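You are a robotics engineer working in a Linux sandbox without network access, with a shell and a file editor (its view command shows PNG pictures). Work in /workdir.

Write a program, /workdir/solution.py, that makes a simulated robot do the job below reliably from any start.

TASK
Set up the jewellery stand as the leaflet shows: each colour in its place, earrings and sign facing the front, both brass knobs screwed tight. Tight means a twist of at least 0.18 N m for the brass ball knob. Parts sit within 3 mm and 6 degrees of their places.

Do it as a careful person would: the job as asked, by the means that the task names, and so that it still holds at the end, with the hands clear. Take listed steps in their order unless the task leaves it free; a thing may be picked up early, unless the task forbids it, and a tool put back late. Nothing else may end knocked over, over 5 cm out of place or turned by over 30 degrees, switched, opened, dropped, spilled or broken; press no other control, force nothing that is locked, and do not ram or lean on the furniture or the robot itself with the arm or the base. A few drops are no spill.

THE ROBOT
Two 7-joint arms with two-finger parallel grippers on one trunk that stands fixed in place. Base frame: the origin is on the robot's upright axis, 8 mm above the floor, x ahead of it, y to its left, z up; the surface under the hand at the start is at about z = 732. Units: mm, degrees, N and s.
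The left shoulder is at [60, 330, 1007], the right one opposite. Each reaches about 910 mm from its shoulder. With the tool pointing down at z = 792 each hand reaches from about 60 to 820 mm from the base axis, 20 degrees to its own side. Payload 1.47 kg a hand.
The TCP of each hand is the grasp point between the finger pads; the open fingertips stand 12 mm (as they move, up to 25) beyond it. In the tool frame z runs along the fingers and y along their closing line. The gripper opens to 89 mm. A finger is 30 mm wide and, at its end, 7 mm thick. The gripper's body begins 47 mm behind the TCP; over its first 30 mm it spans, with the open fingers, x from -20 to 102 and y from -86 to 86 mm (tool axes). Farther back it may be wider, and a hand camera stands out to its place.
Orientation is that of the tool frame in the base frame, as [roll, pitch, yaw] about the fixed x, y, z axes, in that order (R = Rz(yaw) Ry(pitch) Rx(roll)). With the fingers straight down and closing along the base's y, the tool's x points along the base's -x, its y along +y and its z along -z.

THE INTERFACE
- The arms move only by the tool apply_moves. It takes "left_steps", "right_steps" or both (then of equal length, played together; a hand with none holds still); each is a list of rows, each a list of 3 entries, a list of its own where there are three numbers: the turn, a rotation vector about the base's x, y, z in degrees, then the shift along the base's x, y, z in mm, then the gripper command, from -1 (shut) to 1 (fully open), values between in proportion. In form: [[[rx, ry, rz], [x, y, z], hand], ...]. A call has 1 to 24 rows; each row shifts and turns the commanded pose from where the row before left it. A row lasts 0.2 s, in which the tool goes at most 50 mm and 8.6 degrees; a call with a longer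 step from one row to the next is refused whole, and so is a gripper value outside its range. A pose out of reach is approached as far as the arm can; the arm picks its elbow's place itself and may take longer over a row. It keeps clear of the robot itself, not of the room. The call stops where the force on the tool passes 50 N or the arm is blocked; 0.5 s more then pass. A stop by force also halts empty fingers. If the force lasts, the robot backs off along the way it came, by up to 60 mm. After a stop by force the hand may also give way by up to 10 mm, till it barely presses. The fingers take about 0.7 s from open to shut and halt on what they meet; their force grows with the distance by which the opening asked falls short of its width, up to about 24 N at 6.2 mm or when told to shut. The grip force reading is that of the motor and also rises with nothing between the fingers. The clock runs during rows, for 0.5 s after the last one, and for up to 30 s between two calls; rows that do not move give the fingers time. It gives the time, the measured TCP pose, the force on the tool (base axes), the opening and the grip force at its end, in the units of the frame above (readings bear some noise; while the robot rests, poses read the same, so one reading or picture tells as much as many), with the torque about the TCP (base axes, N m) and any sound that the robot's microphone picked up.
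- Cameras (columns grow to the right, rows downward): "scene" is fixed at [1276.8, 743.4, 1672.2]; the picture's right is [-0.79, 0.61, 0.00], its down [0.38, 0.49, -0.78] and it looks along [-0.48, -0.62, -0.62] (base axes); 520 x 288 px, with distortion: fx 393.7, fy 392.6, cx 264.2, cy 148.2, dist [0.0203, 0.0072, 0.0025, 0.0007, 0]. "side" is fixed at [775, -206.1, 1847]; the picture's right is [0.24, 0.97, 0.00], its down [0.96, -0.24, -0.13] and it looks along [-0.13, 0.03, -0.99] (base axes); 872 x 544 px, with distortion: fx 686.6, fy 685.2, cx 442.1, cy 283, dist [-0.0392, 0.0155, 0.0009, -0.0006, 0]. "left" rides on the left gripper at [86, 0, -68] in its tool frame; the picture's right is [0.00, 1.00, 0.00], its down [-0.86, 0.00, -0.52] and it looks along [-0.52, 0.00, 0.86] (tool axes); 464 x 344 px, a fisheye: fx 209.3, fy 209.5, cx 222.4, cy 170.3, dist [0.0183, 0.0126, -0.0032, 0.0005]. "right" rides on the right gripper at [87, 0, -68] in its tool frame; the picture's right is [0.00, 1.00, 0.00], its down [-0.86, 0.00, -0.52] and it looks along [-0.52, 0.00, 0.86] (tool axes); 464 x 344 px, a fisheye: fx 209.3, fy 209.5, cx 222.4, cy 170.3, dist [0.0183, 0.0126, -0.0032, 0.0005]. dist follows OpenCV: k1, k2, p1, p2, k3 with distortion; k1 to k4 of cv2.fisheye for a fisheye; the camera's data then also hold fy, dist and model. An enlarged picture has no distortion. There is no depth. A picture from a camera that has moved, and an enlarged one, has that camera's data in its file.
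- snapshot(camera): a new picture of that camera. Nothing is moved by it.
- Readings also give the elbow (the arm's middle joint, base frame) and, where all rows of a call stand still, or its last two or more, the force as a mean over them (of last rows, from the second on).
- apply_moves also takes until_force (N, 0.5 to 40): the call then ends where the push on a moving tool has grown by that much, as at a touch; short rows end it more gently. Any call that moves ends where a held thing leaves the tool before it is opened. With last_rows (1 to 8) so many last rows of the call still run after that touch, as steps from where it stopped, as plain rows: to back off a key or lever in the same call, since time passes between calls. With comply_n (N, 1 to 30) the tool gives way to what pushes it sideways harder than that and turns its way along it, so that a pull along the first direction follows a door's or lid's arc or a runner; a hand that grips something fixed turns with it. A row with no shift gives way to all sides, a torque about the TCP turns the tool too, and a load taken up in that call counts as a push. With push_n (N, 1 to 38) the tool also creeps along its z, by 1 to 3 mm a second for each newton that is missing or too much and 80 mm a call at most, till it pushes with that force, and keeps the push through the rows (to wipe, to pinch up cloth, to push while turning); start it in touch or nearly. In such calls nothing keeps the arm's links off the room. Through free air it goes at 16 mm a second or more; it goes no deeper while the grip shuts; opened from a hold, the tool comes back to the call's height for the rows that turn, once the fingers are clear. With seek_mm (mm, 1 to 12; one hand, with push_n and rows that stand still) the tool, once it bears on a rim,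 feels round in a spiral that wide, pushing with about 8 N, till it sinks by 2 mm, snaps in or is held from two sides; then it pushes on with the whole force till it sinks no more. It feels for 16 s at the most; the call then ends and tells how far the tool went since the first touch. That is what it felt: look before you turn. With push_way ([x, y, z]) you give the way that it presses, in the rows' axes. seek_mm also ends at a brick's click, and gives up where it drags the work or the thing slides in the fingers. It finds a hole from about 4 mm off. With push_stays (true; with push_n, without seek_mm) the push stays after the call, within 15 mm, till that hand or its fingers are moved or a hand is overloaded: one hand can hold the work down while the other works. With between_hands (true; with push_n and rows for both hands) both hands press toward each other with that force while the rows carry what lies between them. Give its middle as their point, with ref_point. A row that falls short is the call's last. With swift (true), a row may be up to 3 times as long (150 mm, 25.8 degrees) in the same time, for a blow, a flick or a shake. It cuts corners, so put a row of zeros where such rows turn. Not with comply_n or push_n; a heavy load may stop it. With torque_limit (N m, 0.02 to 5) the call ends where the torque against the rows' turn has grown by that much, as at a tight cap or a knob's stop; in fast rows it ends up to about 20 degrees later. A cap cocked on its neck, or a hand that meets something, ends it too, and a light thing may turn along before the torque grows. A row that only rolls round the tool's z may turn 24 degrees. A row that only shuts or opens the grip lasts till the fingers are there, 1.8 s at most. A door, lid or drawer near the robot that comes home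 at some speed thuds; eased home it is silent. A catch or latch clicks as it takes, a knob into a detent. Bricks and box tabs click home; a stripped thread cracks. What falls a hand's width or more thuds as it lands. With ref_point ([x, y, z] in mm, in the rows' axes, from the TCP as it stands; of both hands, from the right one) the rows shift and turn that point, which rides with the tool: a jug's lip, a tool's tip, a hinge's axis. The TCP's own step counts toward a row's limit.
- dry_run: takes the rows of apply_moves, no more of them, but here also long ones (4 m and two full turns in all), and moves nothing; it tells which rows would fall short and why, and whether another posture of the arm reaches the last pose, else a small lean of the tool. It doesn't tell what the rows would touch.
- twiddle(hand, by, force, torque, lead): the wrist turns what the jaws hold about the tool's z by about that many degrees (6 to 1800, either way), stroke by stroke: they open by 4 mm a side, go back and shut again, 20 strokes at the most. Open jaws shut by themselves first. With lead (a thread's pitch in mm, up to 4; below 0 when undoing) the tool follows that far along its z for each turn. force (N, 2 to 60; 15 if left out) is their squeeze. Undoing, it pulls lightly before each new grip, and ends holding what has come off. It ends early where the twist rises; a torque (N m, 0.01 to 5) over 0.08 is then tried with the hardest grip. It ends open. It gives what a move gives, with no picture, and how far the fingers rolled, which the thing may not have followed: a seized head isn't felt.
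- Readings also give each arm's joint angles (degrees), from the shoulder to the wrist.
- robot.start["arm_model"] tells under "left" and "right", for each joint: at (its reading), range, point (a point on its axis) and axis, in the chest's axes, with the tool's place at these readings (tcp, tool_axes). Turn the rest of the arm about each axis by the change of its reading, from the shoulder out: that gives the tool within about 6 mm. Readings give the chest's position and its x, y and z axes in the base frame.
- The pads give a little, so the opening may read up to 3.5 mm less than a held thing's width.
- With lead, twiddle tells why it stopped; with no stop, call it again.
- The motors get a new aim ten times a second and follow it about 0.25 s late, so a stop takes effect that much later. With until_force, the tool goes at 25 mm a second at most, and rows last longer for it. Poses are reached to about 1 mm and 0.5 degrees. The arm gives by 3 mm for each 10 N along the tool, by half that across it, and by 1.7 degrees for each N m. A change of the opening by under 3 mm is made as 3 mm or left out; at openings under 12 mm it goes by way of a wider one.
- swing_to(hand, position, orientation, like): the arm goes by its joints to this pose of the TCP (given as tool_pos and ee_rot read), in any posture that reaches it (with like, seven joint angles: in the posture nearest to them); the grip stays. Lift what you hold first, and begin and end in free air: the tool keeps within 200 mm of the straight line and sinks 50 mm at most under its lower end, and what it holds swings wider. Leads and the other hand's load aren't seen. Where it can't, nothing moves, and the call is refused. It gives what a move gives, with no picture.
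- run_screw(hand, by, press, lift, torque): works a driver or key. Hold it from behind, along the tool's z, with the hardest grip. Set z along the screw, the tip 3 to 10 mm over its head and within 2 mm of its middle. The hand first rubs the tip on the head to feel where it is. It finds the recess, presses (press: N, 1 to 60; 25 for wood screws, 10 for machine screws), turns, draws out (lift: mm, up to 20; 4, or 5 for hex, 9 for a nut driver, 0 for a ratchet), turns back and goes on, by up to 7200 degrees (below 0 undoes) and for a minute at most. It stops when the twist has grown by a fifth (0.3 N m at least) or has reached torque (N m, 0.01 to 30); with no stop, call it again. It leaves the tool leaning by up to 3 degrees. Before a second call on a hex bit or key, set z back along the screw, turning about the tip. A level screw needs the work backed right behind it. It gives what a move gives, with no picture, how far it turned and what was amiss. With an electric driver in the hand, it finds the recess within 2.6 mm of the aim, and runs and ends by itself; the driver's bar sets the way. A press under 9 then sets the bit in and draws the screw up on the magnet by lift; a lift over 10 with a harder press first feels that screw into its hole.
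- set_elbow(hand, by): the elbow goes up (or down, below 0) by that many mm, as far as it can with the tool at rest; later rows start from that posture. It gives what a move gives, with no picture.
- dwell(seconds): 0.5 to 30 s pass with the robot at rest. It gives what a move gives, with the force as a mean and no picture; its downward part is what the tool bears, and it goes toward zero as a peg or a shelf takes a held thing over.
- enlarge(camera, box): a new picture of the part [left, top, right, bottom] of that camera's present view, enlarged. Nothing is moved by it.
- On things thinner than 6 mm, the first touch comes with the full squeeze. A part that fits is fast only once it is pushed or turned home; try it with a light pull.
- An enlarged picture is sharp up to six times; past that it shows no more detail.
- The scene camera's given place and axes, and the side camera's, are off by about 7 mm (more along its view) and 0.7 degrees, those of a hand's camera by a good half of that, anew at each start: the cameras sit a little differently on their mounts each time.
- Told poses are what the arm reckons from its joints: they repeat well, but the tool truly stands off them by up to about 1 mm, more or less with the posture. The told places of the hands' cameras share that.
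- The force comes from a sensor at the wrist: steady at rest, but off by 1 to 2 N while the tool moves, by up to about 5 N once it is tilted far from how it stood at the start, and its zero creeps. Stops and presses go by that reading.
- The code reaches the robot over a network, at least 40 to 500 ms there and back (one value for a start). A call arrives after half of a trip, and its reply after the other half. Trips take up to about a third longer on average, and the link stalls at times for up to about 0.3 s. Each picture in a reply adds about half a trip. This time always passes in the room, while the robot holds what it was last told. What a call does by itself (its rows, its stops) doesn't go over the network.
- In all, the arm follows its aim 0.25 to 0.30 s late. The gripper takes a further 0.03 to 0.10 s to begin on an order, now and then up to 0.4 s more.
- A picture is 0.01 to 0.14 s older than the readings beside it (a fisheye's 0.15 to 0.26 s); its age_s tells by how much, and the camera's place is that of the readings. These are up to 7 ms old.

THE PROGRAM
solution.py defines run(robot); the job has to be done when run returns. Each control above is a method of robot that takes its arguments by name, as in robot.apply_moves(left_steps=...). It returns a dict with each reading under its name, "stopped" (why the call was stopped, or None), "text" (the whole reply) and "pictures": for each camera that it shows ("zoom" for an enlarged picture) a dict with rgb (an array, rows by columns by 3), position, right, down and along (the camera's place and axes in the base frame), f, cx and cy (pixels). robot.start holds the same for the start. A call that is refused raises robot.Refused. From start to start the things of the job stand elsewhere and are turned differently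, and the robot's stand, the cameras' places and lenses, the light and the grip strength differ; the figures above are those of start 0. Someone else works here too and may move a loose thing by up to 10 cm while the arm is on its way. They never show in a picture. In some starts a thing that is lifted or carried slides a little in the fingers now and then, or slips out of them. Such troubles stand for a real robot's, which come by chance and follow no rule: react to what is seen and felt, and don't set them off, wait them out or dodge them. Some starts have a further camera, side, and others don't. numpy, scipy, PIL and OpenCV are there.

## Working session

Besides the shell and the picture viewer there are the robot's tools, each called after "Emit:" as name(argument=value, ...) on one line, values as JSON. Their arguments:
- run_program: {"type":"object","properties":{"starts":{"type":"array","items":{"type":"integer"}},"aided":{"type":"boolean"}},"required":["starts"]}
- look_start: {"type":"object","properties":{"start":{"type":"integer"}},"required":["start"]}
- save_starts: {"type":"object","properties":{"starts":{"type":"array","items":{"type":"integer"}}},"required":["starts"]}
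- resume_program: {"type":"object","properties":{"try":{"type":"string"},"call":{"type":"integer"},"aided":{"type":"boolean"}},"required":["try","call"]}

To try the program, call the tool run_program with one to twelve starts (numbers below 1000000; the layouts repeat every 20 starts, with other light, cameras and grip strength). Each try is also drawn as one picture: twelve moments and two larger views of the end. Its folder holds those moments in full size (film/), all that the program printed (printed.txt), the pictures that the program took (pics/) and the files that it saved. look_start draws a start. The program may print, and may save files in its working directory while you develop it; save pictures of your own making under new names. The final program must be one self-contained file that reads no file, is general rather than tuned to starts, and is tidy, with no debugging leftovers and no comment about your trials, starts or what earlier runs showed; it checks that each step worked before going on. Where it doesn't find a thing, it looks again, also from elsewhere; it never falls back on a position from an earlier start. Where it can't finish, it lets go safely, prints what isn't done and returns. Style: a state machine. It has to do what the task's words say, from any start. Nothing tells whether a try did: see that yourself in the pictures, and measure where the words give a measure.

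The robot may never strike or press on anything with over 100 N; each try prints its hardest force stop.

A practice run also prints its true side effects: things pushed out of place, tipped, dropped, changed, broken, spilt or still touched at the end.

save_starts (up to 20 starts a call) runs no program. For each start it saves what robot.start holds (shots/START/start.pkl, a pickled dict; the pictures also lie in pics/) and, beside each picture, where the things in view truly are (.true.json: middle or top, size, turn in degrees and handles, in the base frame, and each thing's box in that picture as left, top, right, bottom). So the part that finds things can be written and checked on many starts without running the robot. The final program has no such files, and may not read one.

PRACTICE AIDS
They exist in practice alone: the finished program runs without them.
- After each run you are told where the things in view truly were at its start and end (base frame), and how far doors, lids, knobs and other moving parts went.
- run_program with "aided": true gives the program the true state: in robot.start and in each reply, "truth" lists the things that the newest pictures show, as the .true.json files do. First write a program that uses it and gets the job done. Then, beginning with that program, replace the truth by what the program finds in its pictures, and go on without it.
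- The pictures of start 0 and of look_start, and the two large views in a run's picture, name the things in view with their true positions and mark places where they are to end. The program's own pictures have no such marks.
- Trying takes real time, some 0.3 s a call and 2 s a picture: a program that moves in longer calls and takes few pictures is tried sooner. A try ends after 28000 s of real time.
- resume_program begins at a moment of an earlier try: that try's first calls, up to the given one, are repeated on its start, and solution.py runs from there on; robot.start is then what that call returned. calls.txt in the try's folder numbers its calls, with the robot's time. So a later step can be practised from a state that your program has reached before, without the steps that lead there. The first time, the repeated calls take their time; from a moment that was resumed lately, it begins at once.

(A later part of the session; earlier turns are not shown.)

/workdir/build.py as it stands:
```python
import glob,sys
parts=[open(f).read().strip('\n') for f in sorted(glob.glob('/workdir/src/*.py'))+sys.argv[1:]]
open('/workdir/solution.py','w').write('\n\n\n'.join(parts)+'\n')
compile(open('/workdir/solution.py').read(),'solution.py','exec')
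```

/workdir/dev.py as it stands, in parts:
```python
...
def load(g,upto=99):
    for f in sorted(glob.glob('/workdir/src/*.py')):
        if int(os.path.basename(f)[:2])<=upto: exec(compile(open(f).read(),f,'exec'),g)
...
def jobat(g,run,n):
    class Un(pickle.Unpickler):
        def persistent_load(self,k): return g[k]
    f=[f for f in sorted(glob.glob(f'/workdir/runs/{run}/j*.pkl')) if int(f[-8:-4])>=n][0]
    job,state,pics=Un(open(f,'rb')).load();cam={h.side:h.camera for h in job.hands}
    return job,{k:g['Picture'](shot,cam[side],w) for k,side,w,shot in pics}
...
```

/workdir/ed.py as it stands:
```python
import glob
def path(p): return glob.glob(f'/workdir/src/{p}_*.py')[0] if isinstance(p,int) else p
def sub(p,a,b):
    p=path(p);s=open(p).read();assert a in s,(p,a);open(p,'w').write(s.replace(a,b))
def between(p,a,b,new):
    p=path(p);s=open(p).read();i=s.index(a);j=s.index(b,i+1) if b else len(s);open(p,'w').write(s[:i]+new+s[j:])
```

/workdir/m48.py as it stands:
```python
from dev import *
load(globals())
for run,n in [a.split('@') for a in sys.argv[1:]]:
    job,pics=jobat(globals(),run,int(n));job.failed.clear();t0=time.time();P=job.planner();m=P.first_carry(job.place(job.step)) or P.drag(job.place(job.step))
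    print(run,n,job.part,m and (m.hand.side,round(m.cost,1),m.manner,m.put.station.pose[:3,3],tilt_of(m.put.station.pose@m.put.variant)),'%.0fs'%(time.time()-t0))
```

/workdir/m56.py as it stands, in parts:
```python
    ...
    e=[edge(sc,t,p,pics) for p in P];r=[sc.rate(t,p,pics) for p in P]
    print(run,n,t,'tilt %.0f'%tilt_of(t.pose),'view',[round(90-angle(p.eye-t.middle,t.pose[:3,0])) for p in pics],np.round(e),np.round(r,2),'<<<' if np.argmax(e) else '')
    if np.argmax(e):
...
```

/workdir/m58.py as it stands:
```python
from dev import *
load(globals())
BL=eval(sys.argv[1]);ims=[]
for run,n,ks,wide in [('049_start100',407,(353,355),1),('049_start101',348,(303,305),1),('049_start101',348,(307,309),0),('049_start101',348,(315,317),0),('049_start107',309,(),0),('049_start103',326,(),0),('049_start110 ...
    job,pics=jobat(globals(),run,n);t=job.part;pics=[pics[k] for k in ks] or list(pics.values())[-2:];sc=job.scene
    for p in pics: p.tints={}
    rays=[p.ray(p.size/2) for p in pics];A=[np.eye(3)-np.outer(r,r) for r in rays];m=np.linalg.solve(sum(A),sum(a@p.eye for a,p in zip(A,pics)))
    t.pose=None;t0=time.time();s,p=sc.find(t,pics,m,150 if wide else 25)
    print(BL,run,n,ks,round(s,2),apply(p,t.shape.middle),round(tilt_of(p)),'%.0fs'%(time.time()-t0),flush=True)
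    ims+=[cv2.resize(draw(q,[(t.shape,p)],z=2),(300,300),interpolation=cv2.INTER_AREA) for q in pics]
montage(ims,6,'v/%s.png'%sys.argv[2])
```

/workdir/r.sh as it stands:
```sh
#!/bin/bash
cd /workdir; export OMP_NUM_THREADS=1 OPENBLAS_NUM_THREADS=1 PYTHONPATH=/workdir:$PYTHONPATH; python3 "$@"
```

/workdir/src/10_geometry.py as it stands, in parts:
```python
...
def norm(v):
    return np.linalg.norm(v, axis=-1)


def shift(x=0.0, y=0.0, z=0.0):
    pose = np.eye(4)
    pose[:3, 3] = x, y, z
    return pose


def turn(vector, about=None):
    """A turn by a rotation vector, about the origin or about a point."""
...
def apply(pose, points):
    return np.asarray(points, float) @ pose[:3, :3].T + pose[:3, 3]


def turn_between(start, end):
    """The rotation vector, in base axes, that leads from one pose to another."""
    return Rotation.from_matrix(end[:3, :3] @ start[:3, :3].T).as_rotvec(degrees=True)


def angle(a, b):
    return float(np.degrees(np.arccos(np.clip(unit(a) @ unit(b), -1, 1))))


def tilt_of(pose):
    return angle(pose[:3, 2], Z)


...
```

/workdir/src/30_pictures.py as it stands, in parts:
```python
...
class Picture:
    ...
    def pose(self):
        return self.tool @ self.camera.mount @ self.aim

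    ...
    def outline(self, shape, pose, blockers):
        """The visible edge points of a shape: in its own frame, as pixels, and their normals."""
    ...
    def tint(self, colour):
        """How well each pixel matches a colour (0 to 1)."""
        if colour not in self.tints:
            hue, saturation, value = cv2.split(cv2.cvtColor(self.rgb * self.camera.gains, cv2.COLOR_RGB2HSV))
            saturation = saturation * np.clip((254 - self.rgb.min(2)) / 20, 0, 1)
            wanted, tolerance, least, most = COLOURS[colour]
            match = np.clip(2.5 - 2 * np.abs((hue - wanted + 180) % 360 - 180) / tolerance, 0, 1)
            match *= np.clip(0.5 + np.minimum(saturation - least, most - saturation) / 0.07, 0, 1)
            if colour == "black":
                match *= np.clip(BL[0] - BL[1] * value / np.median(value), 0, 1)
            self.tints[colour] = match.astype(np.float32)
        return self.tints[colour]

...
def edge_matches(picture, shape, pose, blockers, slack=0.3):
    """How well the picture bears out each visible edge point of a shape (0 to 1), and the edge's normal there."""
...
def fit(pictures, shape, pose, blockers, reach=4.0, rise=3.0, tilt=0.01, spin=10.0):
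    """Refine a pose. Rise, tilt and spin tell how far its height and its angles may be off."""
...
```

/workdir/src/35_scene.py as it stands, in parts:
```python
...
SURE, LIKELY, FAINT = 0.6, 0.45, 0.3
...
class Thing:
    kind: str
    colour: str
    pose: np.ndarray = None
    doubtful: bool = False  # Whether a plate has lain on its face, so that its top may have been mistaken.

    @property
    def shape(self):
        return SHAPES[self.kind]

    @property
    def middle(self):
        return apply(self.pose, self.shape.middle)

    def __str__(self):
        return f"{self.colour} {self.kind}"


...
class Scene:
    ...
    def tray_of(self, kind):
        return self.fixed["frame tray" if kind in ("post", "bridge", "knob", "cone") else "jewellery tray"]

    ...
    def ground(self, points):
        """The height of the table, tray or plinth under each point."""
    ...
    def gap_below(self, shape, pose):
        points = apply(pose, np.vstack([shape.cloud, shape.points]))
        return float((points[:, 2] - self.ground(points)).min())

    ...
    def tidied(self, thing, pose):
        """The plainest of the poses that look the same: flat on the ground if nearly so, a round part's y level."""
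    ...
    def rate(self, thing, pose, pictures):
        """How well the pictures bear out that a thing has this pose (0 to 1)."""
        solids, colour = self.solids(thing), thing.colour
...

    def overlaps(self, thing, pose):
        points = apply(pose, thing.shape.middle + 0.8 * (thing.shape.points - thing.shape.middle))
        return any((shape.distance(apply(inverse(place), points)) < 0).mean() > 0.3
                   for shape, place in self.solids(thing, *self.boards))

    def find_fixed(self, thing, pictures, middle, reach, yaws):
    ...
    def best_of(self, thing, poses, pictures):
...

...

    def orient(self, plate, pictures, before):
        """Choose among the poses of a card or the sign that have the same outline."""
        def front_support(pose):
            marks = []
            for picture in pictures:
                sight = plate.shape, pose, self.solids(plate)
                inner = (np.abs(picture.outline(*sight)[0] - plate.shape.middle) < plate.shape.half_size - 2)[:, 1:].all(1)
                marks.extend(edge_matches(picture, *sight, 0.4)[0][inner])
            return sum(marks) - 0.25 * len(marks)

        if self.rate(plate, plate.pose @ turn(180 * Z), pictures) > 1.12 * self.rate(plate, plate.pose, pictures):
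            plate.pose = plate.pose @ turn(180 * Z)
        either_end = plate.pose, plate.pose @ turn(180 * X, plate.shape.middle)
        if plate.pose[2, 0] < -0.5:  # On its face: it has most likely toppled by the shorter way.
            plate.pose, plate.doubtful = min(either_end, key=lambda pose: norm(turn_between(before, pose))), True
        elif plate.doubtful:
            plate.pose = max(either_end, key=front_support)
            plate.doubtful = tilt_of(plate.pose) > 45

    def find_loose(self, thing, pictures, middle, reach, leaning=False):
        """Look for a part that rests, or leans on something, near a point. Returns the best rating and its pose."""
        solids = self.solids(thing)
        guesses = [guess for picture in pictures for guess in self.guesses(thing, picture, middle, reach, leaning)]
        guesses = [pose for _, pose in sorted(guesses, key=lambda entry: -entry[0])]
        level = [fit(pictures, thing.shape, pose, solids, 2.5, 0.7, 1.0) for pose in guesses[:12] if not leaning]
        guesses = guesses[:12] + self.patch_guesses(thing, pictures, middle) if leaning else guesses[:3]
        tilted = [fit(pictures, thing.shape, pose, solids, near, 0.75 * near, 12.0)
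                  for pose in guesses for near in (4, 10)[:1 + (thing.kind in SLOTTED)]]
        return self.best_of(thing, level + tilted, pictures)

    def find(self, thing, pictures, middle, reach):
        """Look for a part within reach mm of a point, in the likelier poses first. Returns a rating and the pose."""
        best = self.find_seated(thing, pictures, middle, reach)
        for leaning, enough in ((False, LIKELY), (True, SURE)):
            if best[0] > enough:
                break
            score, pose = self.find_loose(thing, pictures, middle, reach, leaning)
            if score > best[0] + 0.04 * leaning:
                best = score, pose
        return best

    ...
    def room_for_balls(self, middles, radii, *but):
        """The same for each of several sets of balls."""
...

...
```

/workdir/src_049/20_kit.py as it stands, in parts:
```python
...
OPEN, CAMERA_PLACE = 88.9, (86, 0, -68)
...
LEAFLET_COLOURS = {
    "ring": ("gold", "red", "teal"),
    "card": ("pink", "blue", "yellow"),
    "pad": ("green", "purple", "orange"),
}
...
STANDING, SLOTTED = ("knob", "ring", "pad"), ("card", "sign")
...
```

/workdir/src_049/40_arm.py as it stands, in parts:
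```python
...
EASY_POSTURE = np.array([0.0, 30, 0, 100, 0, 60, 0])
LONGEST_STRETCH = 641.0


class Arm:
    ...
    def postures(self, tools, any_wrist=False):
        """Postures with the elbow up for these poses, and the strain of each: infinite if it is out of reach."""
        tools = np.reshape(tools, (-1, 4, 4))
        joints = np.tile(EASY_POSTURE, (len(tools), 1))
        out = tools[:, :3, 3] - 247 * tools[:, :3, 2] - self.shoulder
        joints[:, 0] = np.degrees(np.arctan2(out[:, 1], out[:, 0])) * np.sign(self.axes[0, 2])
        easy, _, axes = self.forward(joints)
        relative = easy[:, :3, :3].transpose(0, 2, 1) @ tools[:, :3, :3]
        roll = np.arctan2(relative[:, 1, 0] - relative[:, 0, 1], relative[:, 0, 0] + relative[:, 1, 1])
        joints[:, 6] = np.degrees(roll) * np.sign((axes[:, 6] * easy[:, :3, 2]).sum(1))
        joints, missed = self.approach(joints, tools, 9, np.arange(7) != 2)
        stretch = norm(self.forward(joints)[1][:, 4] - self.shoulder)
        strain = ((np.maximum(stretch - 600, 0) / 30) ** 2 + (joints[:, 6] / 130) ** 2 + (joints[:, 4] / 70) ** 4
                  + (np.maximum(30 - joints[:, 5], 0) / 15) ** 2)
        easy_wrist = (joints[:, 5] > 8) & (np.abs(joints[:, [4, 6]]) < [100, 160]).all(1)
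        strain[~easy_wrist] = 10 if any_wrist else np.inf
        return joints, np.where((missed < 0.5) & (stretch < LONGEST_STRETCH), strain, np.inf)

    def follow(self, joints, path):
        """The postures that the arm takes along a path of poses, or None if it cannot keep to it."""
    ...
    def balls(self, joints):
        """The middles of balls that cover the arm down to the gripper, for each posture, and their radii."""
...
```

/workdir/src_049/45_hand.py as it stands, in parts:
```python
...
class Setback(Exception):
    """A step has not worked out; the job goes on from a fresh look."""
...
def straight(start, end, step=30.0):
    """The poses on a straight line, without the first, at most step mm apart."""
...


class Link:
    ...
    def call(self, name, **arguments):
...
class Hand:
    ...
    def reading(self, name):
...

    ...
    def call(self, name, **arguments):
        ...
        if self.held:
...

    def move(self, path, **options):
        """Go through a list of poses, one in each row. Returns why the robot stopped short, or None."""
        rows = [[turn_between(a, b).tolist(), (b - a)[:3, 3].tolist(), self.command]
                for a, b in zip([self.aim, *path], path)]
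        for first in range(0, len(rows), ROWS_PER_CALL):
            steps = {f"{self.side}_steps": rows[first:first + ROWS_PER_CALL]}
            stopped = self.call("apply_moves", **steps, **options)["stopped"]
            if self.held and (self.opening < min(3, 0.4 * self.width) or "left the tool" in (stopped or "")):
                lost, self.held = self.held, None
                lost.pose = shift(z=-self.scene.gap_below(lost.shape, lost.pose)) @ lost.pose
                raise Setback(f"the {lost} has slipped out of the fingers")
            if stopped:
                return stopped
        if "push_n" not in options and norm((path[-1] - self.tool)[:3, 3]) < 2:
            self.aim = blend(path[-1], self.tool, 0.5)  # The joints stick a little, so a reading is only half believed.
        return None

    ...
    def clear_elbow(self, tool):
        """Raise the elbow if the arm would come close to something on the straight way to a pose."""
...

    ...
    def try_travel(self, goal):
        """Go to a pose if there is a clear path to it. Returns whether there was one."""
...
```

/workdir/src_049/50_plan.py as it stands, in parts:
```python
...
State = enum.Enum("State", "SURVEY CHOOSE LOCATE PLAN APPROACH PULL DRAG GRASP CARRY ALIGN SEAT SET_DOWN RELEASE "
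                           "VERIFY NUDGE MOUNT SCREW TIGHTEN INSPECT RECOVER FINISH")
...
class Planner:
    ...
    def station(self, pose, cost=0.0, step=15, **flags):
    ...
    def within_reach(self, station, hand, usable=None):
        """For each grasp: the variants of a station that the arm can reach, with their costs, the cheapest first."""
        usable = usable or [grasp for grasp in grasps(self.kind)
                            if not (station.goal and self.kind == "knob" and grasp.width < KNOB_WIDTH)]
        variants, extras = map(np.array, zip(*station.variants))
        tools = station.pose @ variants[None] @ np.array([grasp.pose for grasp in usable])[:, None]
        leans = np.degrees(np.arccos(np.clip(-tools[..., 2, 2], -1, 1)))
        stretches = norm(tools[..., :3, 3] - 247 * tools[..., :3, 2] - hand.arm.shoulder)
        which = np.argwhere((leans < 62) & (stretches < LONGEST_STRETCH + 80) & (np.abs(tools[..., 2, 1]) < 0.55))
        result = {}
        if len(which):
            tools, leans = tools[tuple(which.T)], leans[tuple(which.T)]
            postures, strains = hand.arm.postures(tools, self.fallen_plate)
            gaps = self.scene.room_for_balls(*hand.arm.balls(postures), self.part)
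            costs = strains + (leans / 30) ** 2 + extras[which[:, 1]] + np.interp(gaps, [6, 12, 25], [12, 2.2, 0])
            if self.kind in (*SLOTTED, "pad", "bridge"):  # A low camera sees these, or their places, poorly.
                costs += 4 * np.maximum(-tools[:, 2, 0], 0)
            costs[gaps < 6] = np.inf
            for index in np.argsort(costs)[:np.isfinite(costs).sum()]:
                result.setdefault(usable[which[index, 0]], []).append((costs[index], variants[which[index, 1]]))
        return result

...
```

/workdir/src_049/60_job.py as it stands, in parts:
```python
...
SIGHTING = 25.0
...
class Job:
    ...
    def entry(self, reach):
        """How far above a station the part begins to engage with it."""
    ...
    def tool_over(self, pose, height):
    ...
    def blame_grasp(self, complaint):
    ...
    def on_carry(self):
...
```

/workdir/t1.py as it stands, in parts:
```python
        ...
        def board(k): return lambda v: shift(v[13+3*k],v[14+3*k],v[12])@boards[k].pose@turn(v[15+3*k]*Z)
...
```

View /workdir/v/a.png

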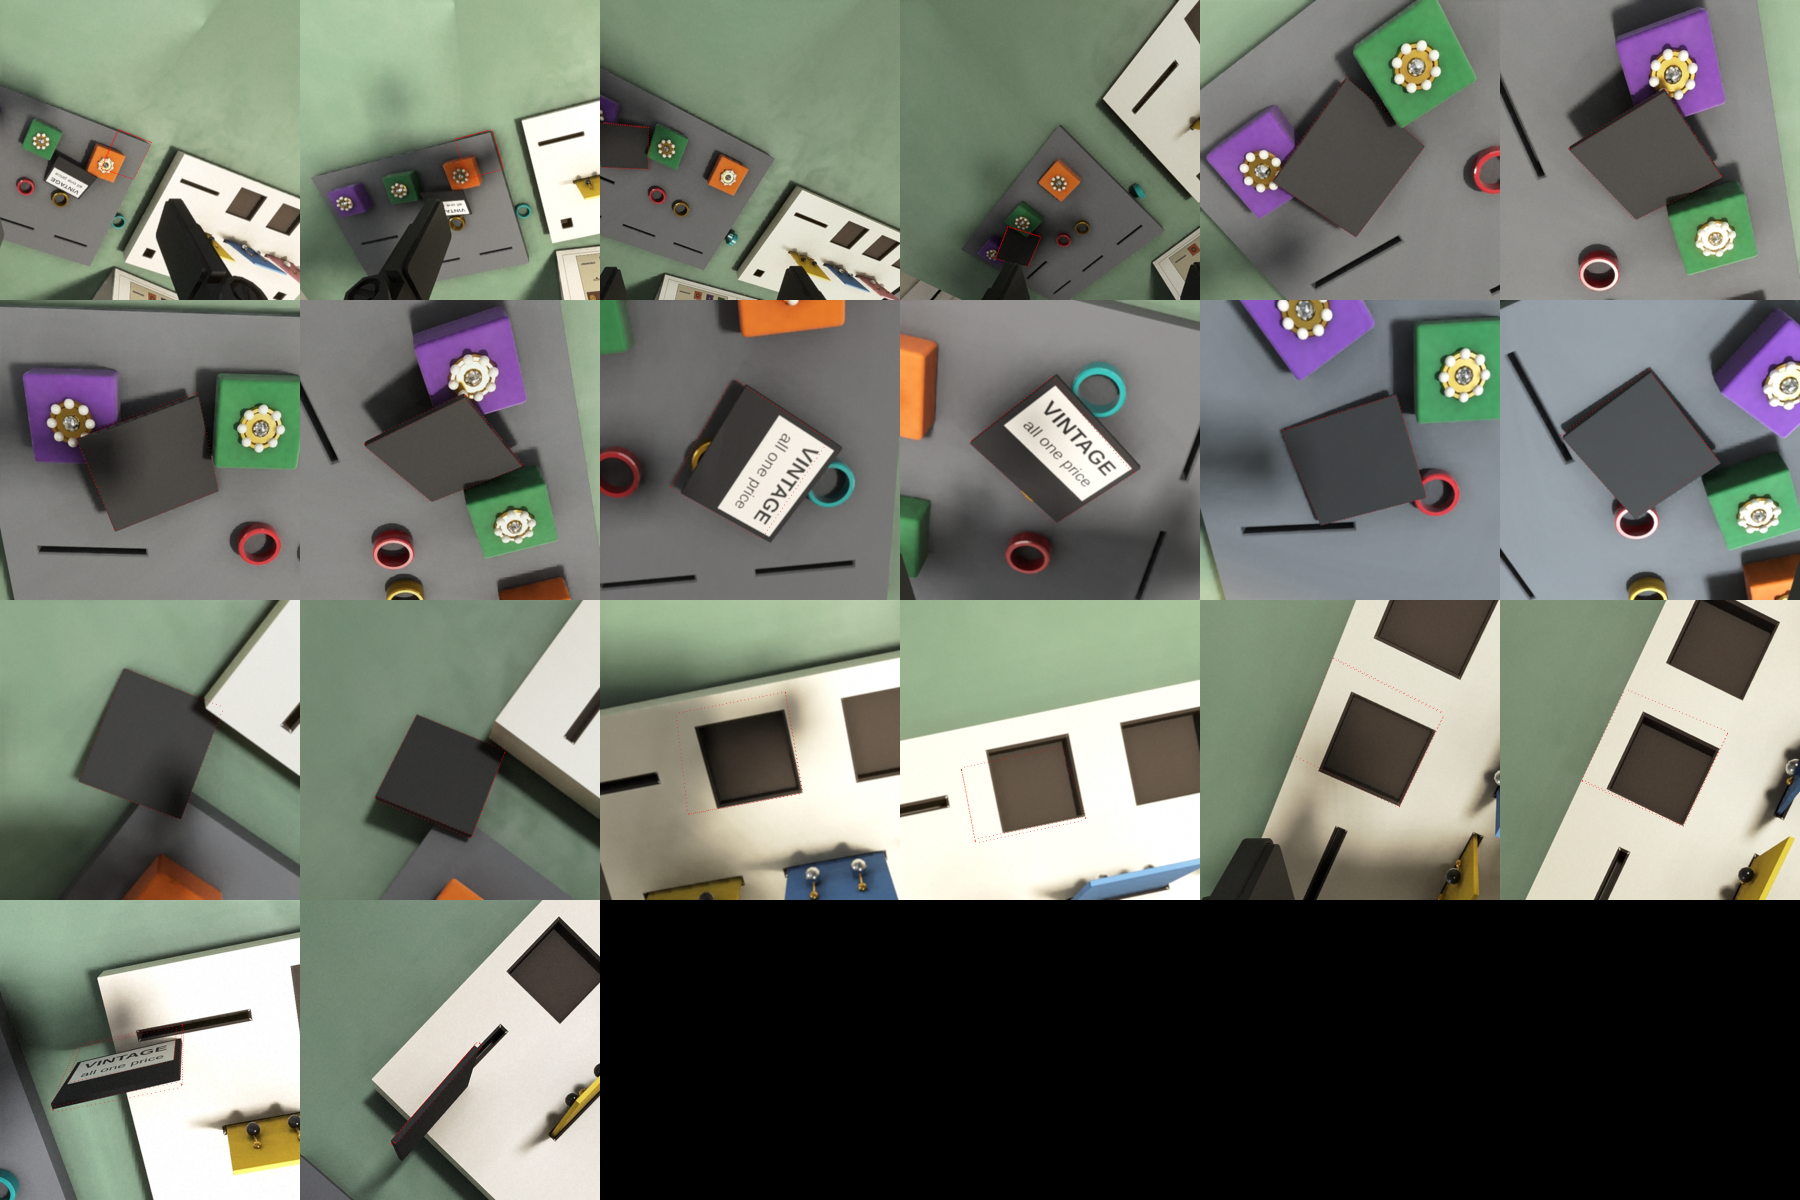

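```bash
cd /workdir; cat > /tmp/e.py <<'E'
from ed import *
sub(30,"BL[0] - BL[1] * value","4.5 - 5 * value")
sub(35,'''    def overlaps(self, thing, pose):
''','''    def overlaps(self, thing, pose):
        middle = apply(pose, [thing.shape.middle])
        if thing.kind in SLOTTED and middle[0, 2] < self.ground(middle)[0] - 0.5:
            return True
''')
sub(35,"# Whether a plate has lain on its face, so that its top may have been mistaken.","# Whether a plate has fallen, and its front has not been seen well since it stands again.")
between(35,"    def orient(self","    def find_loose",'''    def orient(self, plate, pictures, before):
        """Choose among the poses of a card or the sign that have the same outline."""
        shape, solids = plate.shape, self.solids(plate)

        def facing(picture, pose):
            return 90 - angle(picture.eye - plate.middle, pose[:3, 0])

        def evidence(pose):
            """What the edges on its front say; where they say nothing, it has most likely toppled by the shorter way."""
            marks = []
            for picture in (one for one in pictures if shape.balls or facing(one, pose) > 12):
                inner = np.abs(picture.outline(shape, pose, solids)[0] - shape.middle) < shape.half_size - 2
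                marks.extend(edge_matches(picture, shape, pose, solids, 0.4)[0][inner[:, 1:].all(1)])
            return sum(marks) - 0.25 * len(marks) - norm(turn_between(before, pose)) / 25

        upright = tilt_of(plate.pose) < 15
        if plate.doubtful or not upright:
            plate.pose = max((plate.pose @ turn(180 * axis, shape.middle * Z) for axis in (0 * X, X, Y, Z)), key=evidence)
            plate.doubtful = not (upright and max(facing(picture, plate.pose) for picture in pictures) > 20)
        elif self.rate(plate, plate.pose @ turn(180 * Z), pictures) > 1.12 * self.rate(plate, plate.pose, pictures):
            plate.pose, plate.doubtful = plate.pose @ turn(180 * Z), True

''')
sub(45,'''                lost.pose = shift(z=-self.scene.gap_below(lost.shape, lost.pose)) @ lost.pose
''','''                lost.pose = shift(z=-self.scene.gap_below(lost.shape, lost.pose)) @ lost.pose
                lost.doubtful = lost.kind in SLOTTED
''')
sub(40,"LONGEST_STRETCH = 641.0\n","LONGEST_STRETCH = 641.0\nAWKWARD = 10.0  # The strain of a wrist that is straight or bent backward.\n")
sub(40,"= 10 if any_wrist","= AWKWARD if any_wrist")
sub(50,'''            gaps = self.scene.room_for_balls(*hand.arm.balls(postures), self.part)
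            costs = strains''','''            gaps = self.scene.room_for_balls(*hand.arm.balls(postures), self.part) - 26 * (strains == AWKWARD)
            costs = strains''')
E
PYTHONPATH=. python3 /tmp/e.py
sed -i 's/^BL=eval(sys.argv\[1\]);//' m58.py
./r.sh m58.py x a 2>&1 | tail -3 &
./r.sh m48.py 049_start105@96 049_start105@242 049_start110@303 049_start100@106 049_start100@193; wait
```

```text
049_start105 96 pink card ('left', np.float64(33.6), <State.GRASP: 8>, array([727.73,  81.19, 750.9 ]), 0.0012517029229781318) 2s
049_start105 242 blue card ('left', np.float64(43.8), <State.GRASP: 8>, array([728.19,  80.99, 750.9 ]), 0.004526088273653371) 5s
049_start110 303 yellow card ('left', np.float64(32.5), <State.GRASP: 8>, array([722.44,  74.63, 748.05]), 0.012703255130066683) 2s
049_start100 106 pink card ('left', np.float64(27.8), <State.GRASP: 8>, array([ 658.9 , -163.01,  748.51]), 0.0006122920310019753) 2s
049_start100 193 blue card ('right', np.float64(28.7), <State.GRASP: 8>, array([662.62, -87.17, 748.51]), 0.004091082693361007) 2s
    print(BL,run,n,ks,round(s,2),apply(p,t.shape.middle),round(tilt_of(p)),'%.0fs'%(time.time()-t0),flush=True)
          ^^
NameError: name 'BL' is not defined
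```

```bash
cd /workdir; cat > /tmp/e.py <<'E'
from ed import *
between(45,"    def clear_elbow","    def passable",'''    def clear_elbow(self, tool):
        """Raise the elbow if the arm would come close to something on its way to a pose. Returns whether it is clear."""
        def gap():
            postures = self.arm.follow(self.reading("joint angles"), straight(self.tool, tool))
            return 0 if postures is None else self.scene.room_for_balls(*self.arm.balls(postures), self.held).min()

        if gap() < 12:
            self.call("set_elbow", hand=self.side, by=150)
        return gap() >= 0

''')
between(60,"    def on_carry","    def on_align",'''    def on_carry(self):
        tool = self.tool_over(self.move.put.station.pose, 0)
        if not (self.hand.try_travel(shift(z=self.entry(self.move.put) + SIGHTING) @ tool) and self.hand.clear_elbow(tool)):
            raise self.blame_grasp(f"there is no clear way for the {self.part}")
        return State.ALIGN

''')
E
PYTHONPATH=. python3 /tmp/e.py
sed -i 's/print(BL,/print(/' m58.py
./r.sh m58.py x a > o0.txt 2>&1 &
cat > m59.py <<'E'
from dev import *
load(globals())
G=[]
for run in sorted(glob.glob('runs/04[789]_start*')):
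    for f in sorted(glob.glob(run+'/o*_align_*.png'))[1::2]:
        n=int(os.path.basename(f)[1:5]);job,_=jobat(globals(),os.path.basename(run),n);h=job.hand
        if not h.held: continue
        p=h.arm.follow(h.reading('joint angles'),straight(h.tool,job.tool_over(job.move.put.station.pose,0)))
        G.append((0 if p is None else round(float(job.scene.room_for_balls(*h.arm.balls(p),h.held).min()),1),run[5:],n,str(job.part)))
G.sort();print(len(G));[print(g) for g in G[:25]]
E
./r.sh m59.py; wait; cat o0.txt
```

```text
351
(-29.0, '049_start105', 254, 'blue card')
(-28.1, '049_start105', 137, 'pink card')
(-24.8, '049_start105', 409, 'yellow card')
(-8.4, '049_start105', 111, 'pink card')
(2.2, '047_start78', 539, 'purple pad')
(3.4, '048_start88', 582, 'green pad')
(4.8, '047_start78', 495, 'green pad')
(4.8, '047_start78', 583, 'orange pad')
(5.0, '047_start86', 1020, 'purple pad')
(5.7, '049_start100', 118, 'pink card')
(8.0, '048_start88', 586, 'green pad')
(11.2, '047_start85', 651, 'green pad')
(12.1, '048_start90', 529, 'purple pad')
(12.2, '048_start91', 702, 'blue card')
(12.6, '048_start89', 715, 'orange pad')
(13.8, '047_start86', 902, 'green pad')
(15.1, '047_start82', 934, 'orange pad')
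(15.4, '048_start91', 751, 'orange pad')
(16.6, '048_start88', 605, 'green pad')
(17.1, '049_start105', 187, 'pink card')
(17.8, '048_start94', 528, 'grey cone')
(18.0, '047_start82', 959, 'black sign')
(18.2, '048_start89', 595, 'green pad')
(18.7, '048_start88', 517, 'pink card')
(19.0, '049_start101', 102, 'pink card')
049_start100 407 (353, 355) 0.55 [737.2  127.12 756.29] 85 40s
049_start101 348 (303, 305) 0.67 [693.22 440.69 774.24] 80 26s
049_start101 348 (307, 309) 0.66 [693.8  440.91 774.83] 99 21s
049_start101 348 (315, 317) 0.64 [694.23 441.12 775.02] 100 5s
049_start107 309 () 0.57 [678.98 269.19 768.06] 93 22s
049_start103 326 () 0.73 [643.25 420.11 766.32] 85 5s
049_start110 371 () 0.78 [759.08 153.93 749.11] 90 5s
049_start100 414 () 0.37 [735.89 -56.47 762.88] 91 22s
049_start101 355 () 0.4 [768.1   90.46 768.92] 89 23s
049_start105 491 () 0.58 [728.79 116.7  792.19] 168 22s
```

```bash
cd /workdir; cat > /tmp/e.py <<'E'
from ed import *
sub(45,"return gap() >= 0","return gap() > -3")
sub(35,'''    def overlaps(self, thing, pose):
        middle = apply(pose, [thing.shape.middle])
        if thing.kind in SLOTTED and middle[0, 2] < self.ground(middle)[0] - 0.5:
            return True
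''','''    def is_mirage(self, plate, pose):
        """Whether a pose would sink a plate into the ground, or lay it on a corner or a pocket of a board."""
        middle, outline = apply(pose, [plate.shape.middle]), apply(pose, plate.shape.skin)
        rims = np.vstack([apply(board.pose, board.shape.points) for board in self.boards])
        shared = (norm(outline[:, None, :2] - rims[:, :2]).min(1) < 3.5).mean()
        return middle[0, 2] < self.ground(middle)[0] - 0.5 or (abs(pose[2, 0]) > 0.9 and shared > 0.4)

    def overlaps(self, thing, pose):
        if thing.kind == "sign" and self.is_mirage(thing, pose):
            return True
''')
E
PYTHONPATH=. python3 /tmp/e.py
./r.sh m58.py x a > o0.txt 2>&1 &
cat > m60.py <<'E'
from dev import *
load(globals())
for a in sys.argv[1:]:
    run,n=a.split('@');job,pics=jobat(globals(),run,int(n));t=job.part;pics=list(pics.values())[-2:];sc=job.scene;old=t.pose;t0=time.time()
    s,p=sc.find(t,pics,t.middle,25);t.pose=sc.tidied(t,p);t.doubtful=True;sc.orient(t,pics,sc.tray_of(t.kind).pose)
    print(a,t,round(s,2),t.middle,'tilt %.0f'%tilt_of(t.pose),'front',t.pose[:3,0],'vs old %.0f'%norm(turn_between(old,t.pose)),t.doubtful,'%.0fs'%(time.time()-t0),flush=True)
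E
./r.sh m60.py 049_start103@78 049_start101@135 049_start101@243 049_start103@189 049_start110@82 049_start101@198 048_start90@730 049_start107@309 049_start100@86; wait; cat o0.txt
```

```text
049_start103@78 pink card 0.8 [705.98 272.86 777.92] tilt 90 front [-0.22  0.66 -0.72] vs old 46 True 33s
049_start101@135 blue card 0.8 [697.81 110.21 788.11] tilt 74 front [ 0.98  0.18 -0.11] vs old 73 True 31s
049_start101@243 yellow card 0.73 [649.3  214.86 773.19] tilt 90 front [0. 0. 1.] vs old 180 True 9s
049_start103@189 blue card 0.72 [630.09 186.59 784.21] tilt 59 front [ 0.98  0.21 -0.  ] vs old 180 True 29s
049_start110@82 pink card 0.49 [677.02 174.93 791.64] tilt 93 front [-1.   -0.08 -0.03] vs old 172 True 30s
049_start101@198 blue card 0.66 [687.34 116.57 794.56] tilt 162 front [-0.98 -0.18  0.  ] vs old 180 True 1s
048_start90@730 black sign 0.91 [722.33  76.14 780.16] tilt 0 front [ 1.    0.07 -0.  ] vs old 0 True 1s
049_start107@309 black sign 0.56 [678.98 269.19 768.67] tilt 93 front [-0.11  0.02 -0.99] vs old 11 True 22s
049_start100@86 pink card 0.78 [730.74  28.76 765.92] tilt 79 front [ 0.19 -0.01 -0.98] vs old 0 True 6s
049_start100 407 (353, 355) 0.55 [737.2  127.12 756.29] 85 47s
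049_start101 348 (303, 305) 0.67 [693.22 440.69 774.24] 80 30s
049_start101 348 (307, 309) 0.66 [693.8  440.91 774.83] 99 23s
049_start101 348 (315, 317) 0.64 [694.23 441.12 775.02] 100 5s
049_start107 309 () 0.57 [678.98 269.19 768.06] 93 23s
049_start103 326 () 0.73 [643.25 420.11 766.32] 85 5s
049_start110 371 () 0.78 [759.08 153.93 749.11] 90 5s
049_start100 414 () 0.41 [771.56 -70.07 793.56] 139 21s
049_start101 355 () 0.43 [769.9  83.  776.9] 116 22s
049_start105 491 () 0.58 [728.79 116.7  792.19] 168 21s
```

```bash
cd /workdir; cat > /tmp/e.py <<'E'
from ed import *
sub(35,".min(1) < 3.5).mean()",".min(1) < 5).mean()")
sub(35,"shared > 0.4)","shared > 0.45)")
between(35,"        tilted = [fit(","    def find(self",'''        tilted = [fit(pictures, thing.shape, pose, solids, 4, 3.0, 12.0) for pose in guesses]
        best = self.best_of(thing, level + tilted, pictures)
        if thing.kind not in SLOTTED or not FAINT < best[0] < 0.75:
            return best
        alike = [best[1] @ turn(roll * X, thing.shape.middle) @ turn(flip * Z)
                 for roll in range(0, 360, 90) for flip in (0, 180)]
        alike = [fit(pictures, thing.shape, pose, solids, near, near, 12.0) for pose in alike for near in (4, 10)]
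        return self.best_of(thing, [best[1], *alike], pictures)

''')
E
PYTHONPATH=. python3 /tmp/e.py
./r.sh m58.py x a > o0.txt 2>&1 &
./r.sh m60.py 049_start103@78 049_start101@135 049_start101@243 049_start103@189 049_start110@82 049_start107@309 049_start100@86 049_start101@91 049_start100@250; wait; cat o0.txt
```

```text
049_start103@78 pink card 0.8 [705.98 272.86 777.92] tilt 90 front [-0.22  0.66 -0.72] vs old 46 True 36s
049_start101@135 blue card 0.8 [697.81 110.21 788.11] tilt 74 front [ 0.98  0.18 -0.11] vs old 73 True 32s
049_start101@243 yellow card 0.73 [649.3  214.86 773.19] tilt 90 front [0. 0. 1.] vs old 180 True 10s
049_start103@189 blue card 0.75 [630.09 186.59 784.21] tilt 59 front [ 0.98  0.21 -0.  ] vs old 180 True 29s
049_start110@82 pink card 0.79 [683.87 169.67 785.06] tilt 0 front [ 1.    0.07 -0.  ] vs old 179 True 32s
049_start107@309 black sign 0.61 [677.5  265.45 771.47] tilt 90 front [-0.  0.  1.] vs old 174 True 7s
049_start100@86 pink card 0.78 [730.74  28.76 765.92] tilt 79 front [ 0.19 -0.01 -0.98] vs old 0 True 6s
049_start101@91 pink card 0.71 [463.82 486.16 749.19] tilt 90 front [ 0.  0. -1.] vs old 180 True 8s
049_start100@250 yellow card 0.77 [635.29 219.04 759.49] tilt 75 front [ 0.26 -0.01 -0.97] vs old 0 True 7s
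049_start100 407 (353, 355) 0.52 [740.37 202.57 763.21] 86 52s
049_start101 348 (303, 305) 0.67 [693.23 440.67 774.27] 80 33s
049_start101 348 (307, 309) 0.66 [693.78 440.9  774.82] 99 6s
049_start101 348 (315, 317) 0.65 [694.26 441.13 775.02] 80 6s
049_start107 309 () 0.61 [677.5  265.45 771.48] 91 6s
049_start103 326 () 0.73 [643.25 420.11 766.32] 85 6s
049_start110 371 () 0.78 [759.08 153.93 749.11] 90 6s
049_start100 414 () 0.39 [766.86 -56.01 763.64] 10 22s
049_start101 355 () 0.43 [769.9  83.  776.9] 116 24s
049_start105 491 () 0.59 [729.19 116.96 790.45] 168 23s
```

```bash
cd /workdir; rm -f runs/044_*/j*.pkl runs/046_*/j*.pkl; df -h . | tail -1; cat > xdrop2.py <<'E'
DROPPED=set();RNG=np.random.default_rng(int(os.getcwd().split('start')[1]));WHICH=('black',str(RNG.choice(LEAFLET_COLOURS['card'])))
_go=Hand.go
def go(self,path):
    if self.held and self.held.kind in SLOTTED and self.held.colour in WHICH and self.held not in DROPPED and sys._getframe(1).f_code.co_name=='try_travel' and len(path)>8:
        DROPPED.add(self.held);t=self.held;far=[i for i,p in enumerate(path[:-3]) if norm((p-path[0])[:2,3])>15 and norm((p-path[-1])[:2,3])>40] or [3]
        n=int(RNG.choice(far[:max(1,int(.8*len(far)))]));_go(self,path[:n+1]);self.command=float(np.clip(2*(self.width+12)/OPEN-1,-1,1));self.held=None
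        _go(self,path[n+1:n+4]);t.pose=self.tool@self.grip;t.pose=shift(z=-self.scene.gap_below(t.shape,t.pose))@t.pose;t.doubtful=True
        raise Setback('DROP')
    _go(self,path)
Hand.go=go
E
python3 build.py dbg.py xdrop2.py
```

```text
/dev/vda        252G   17G   65G  20% /
```

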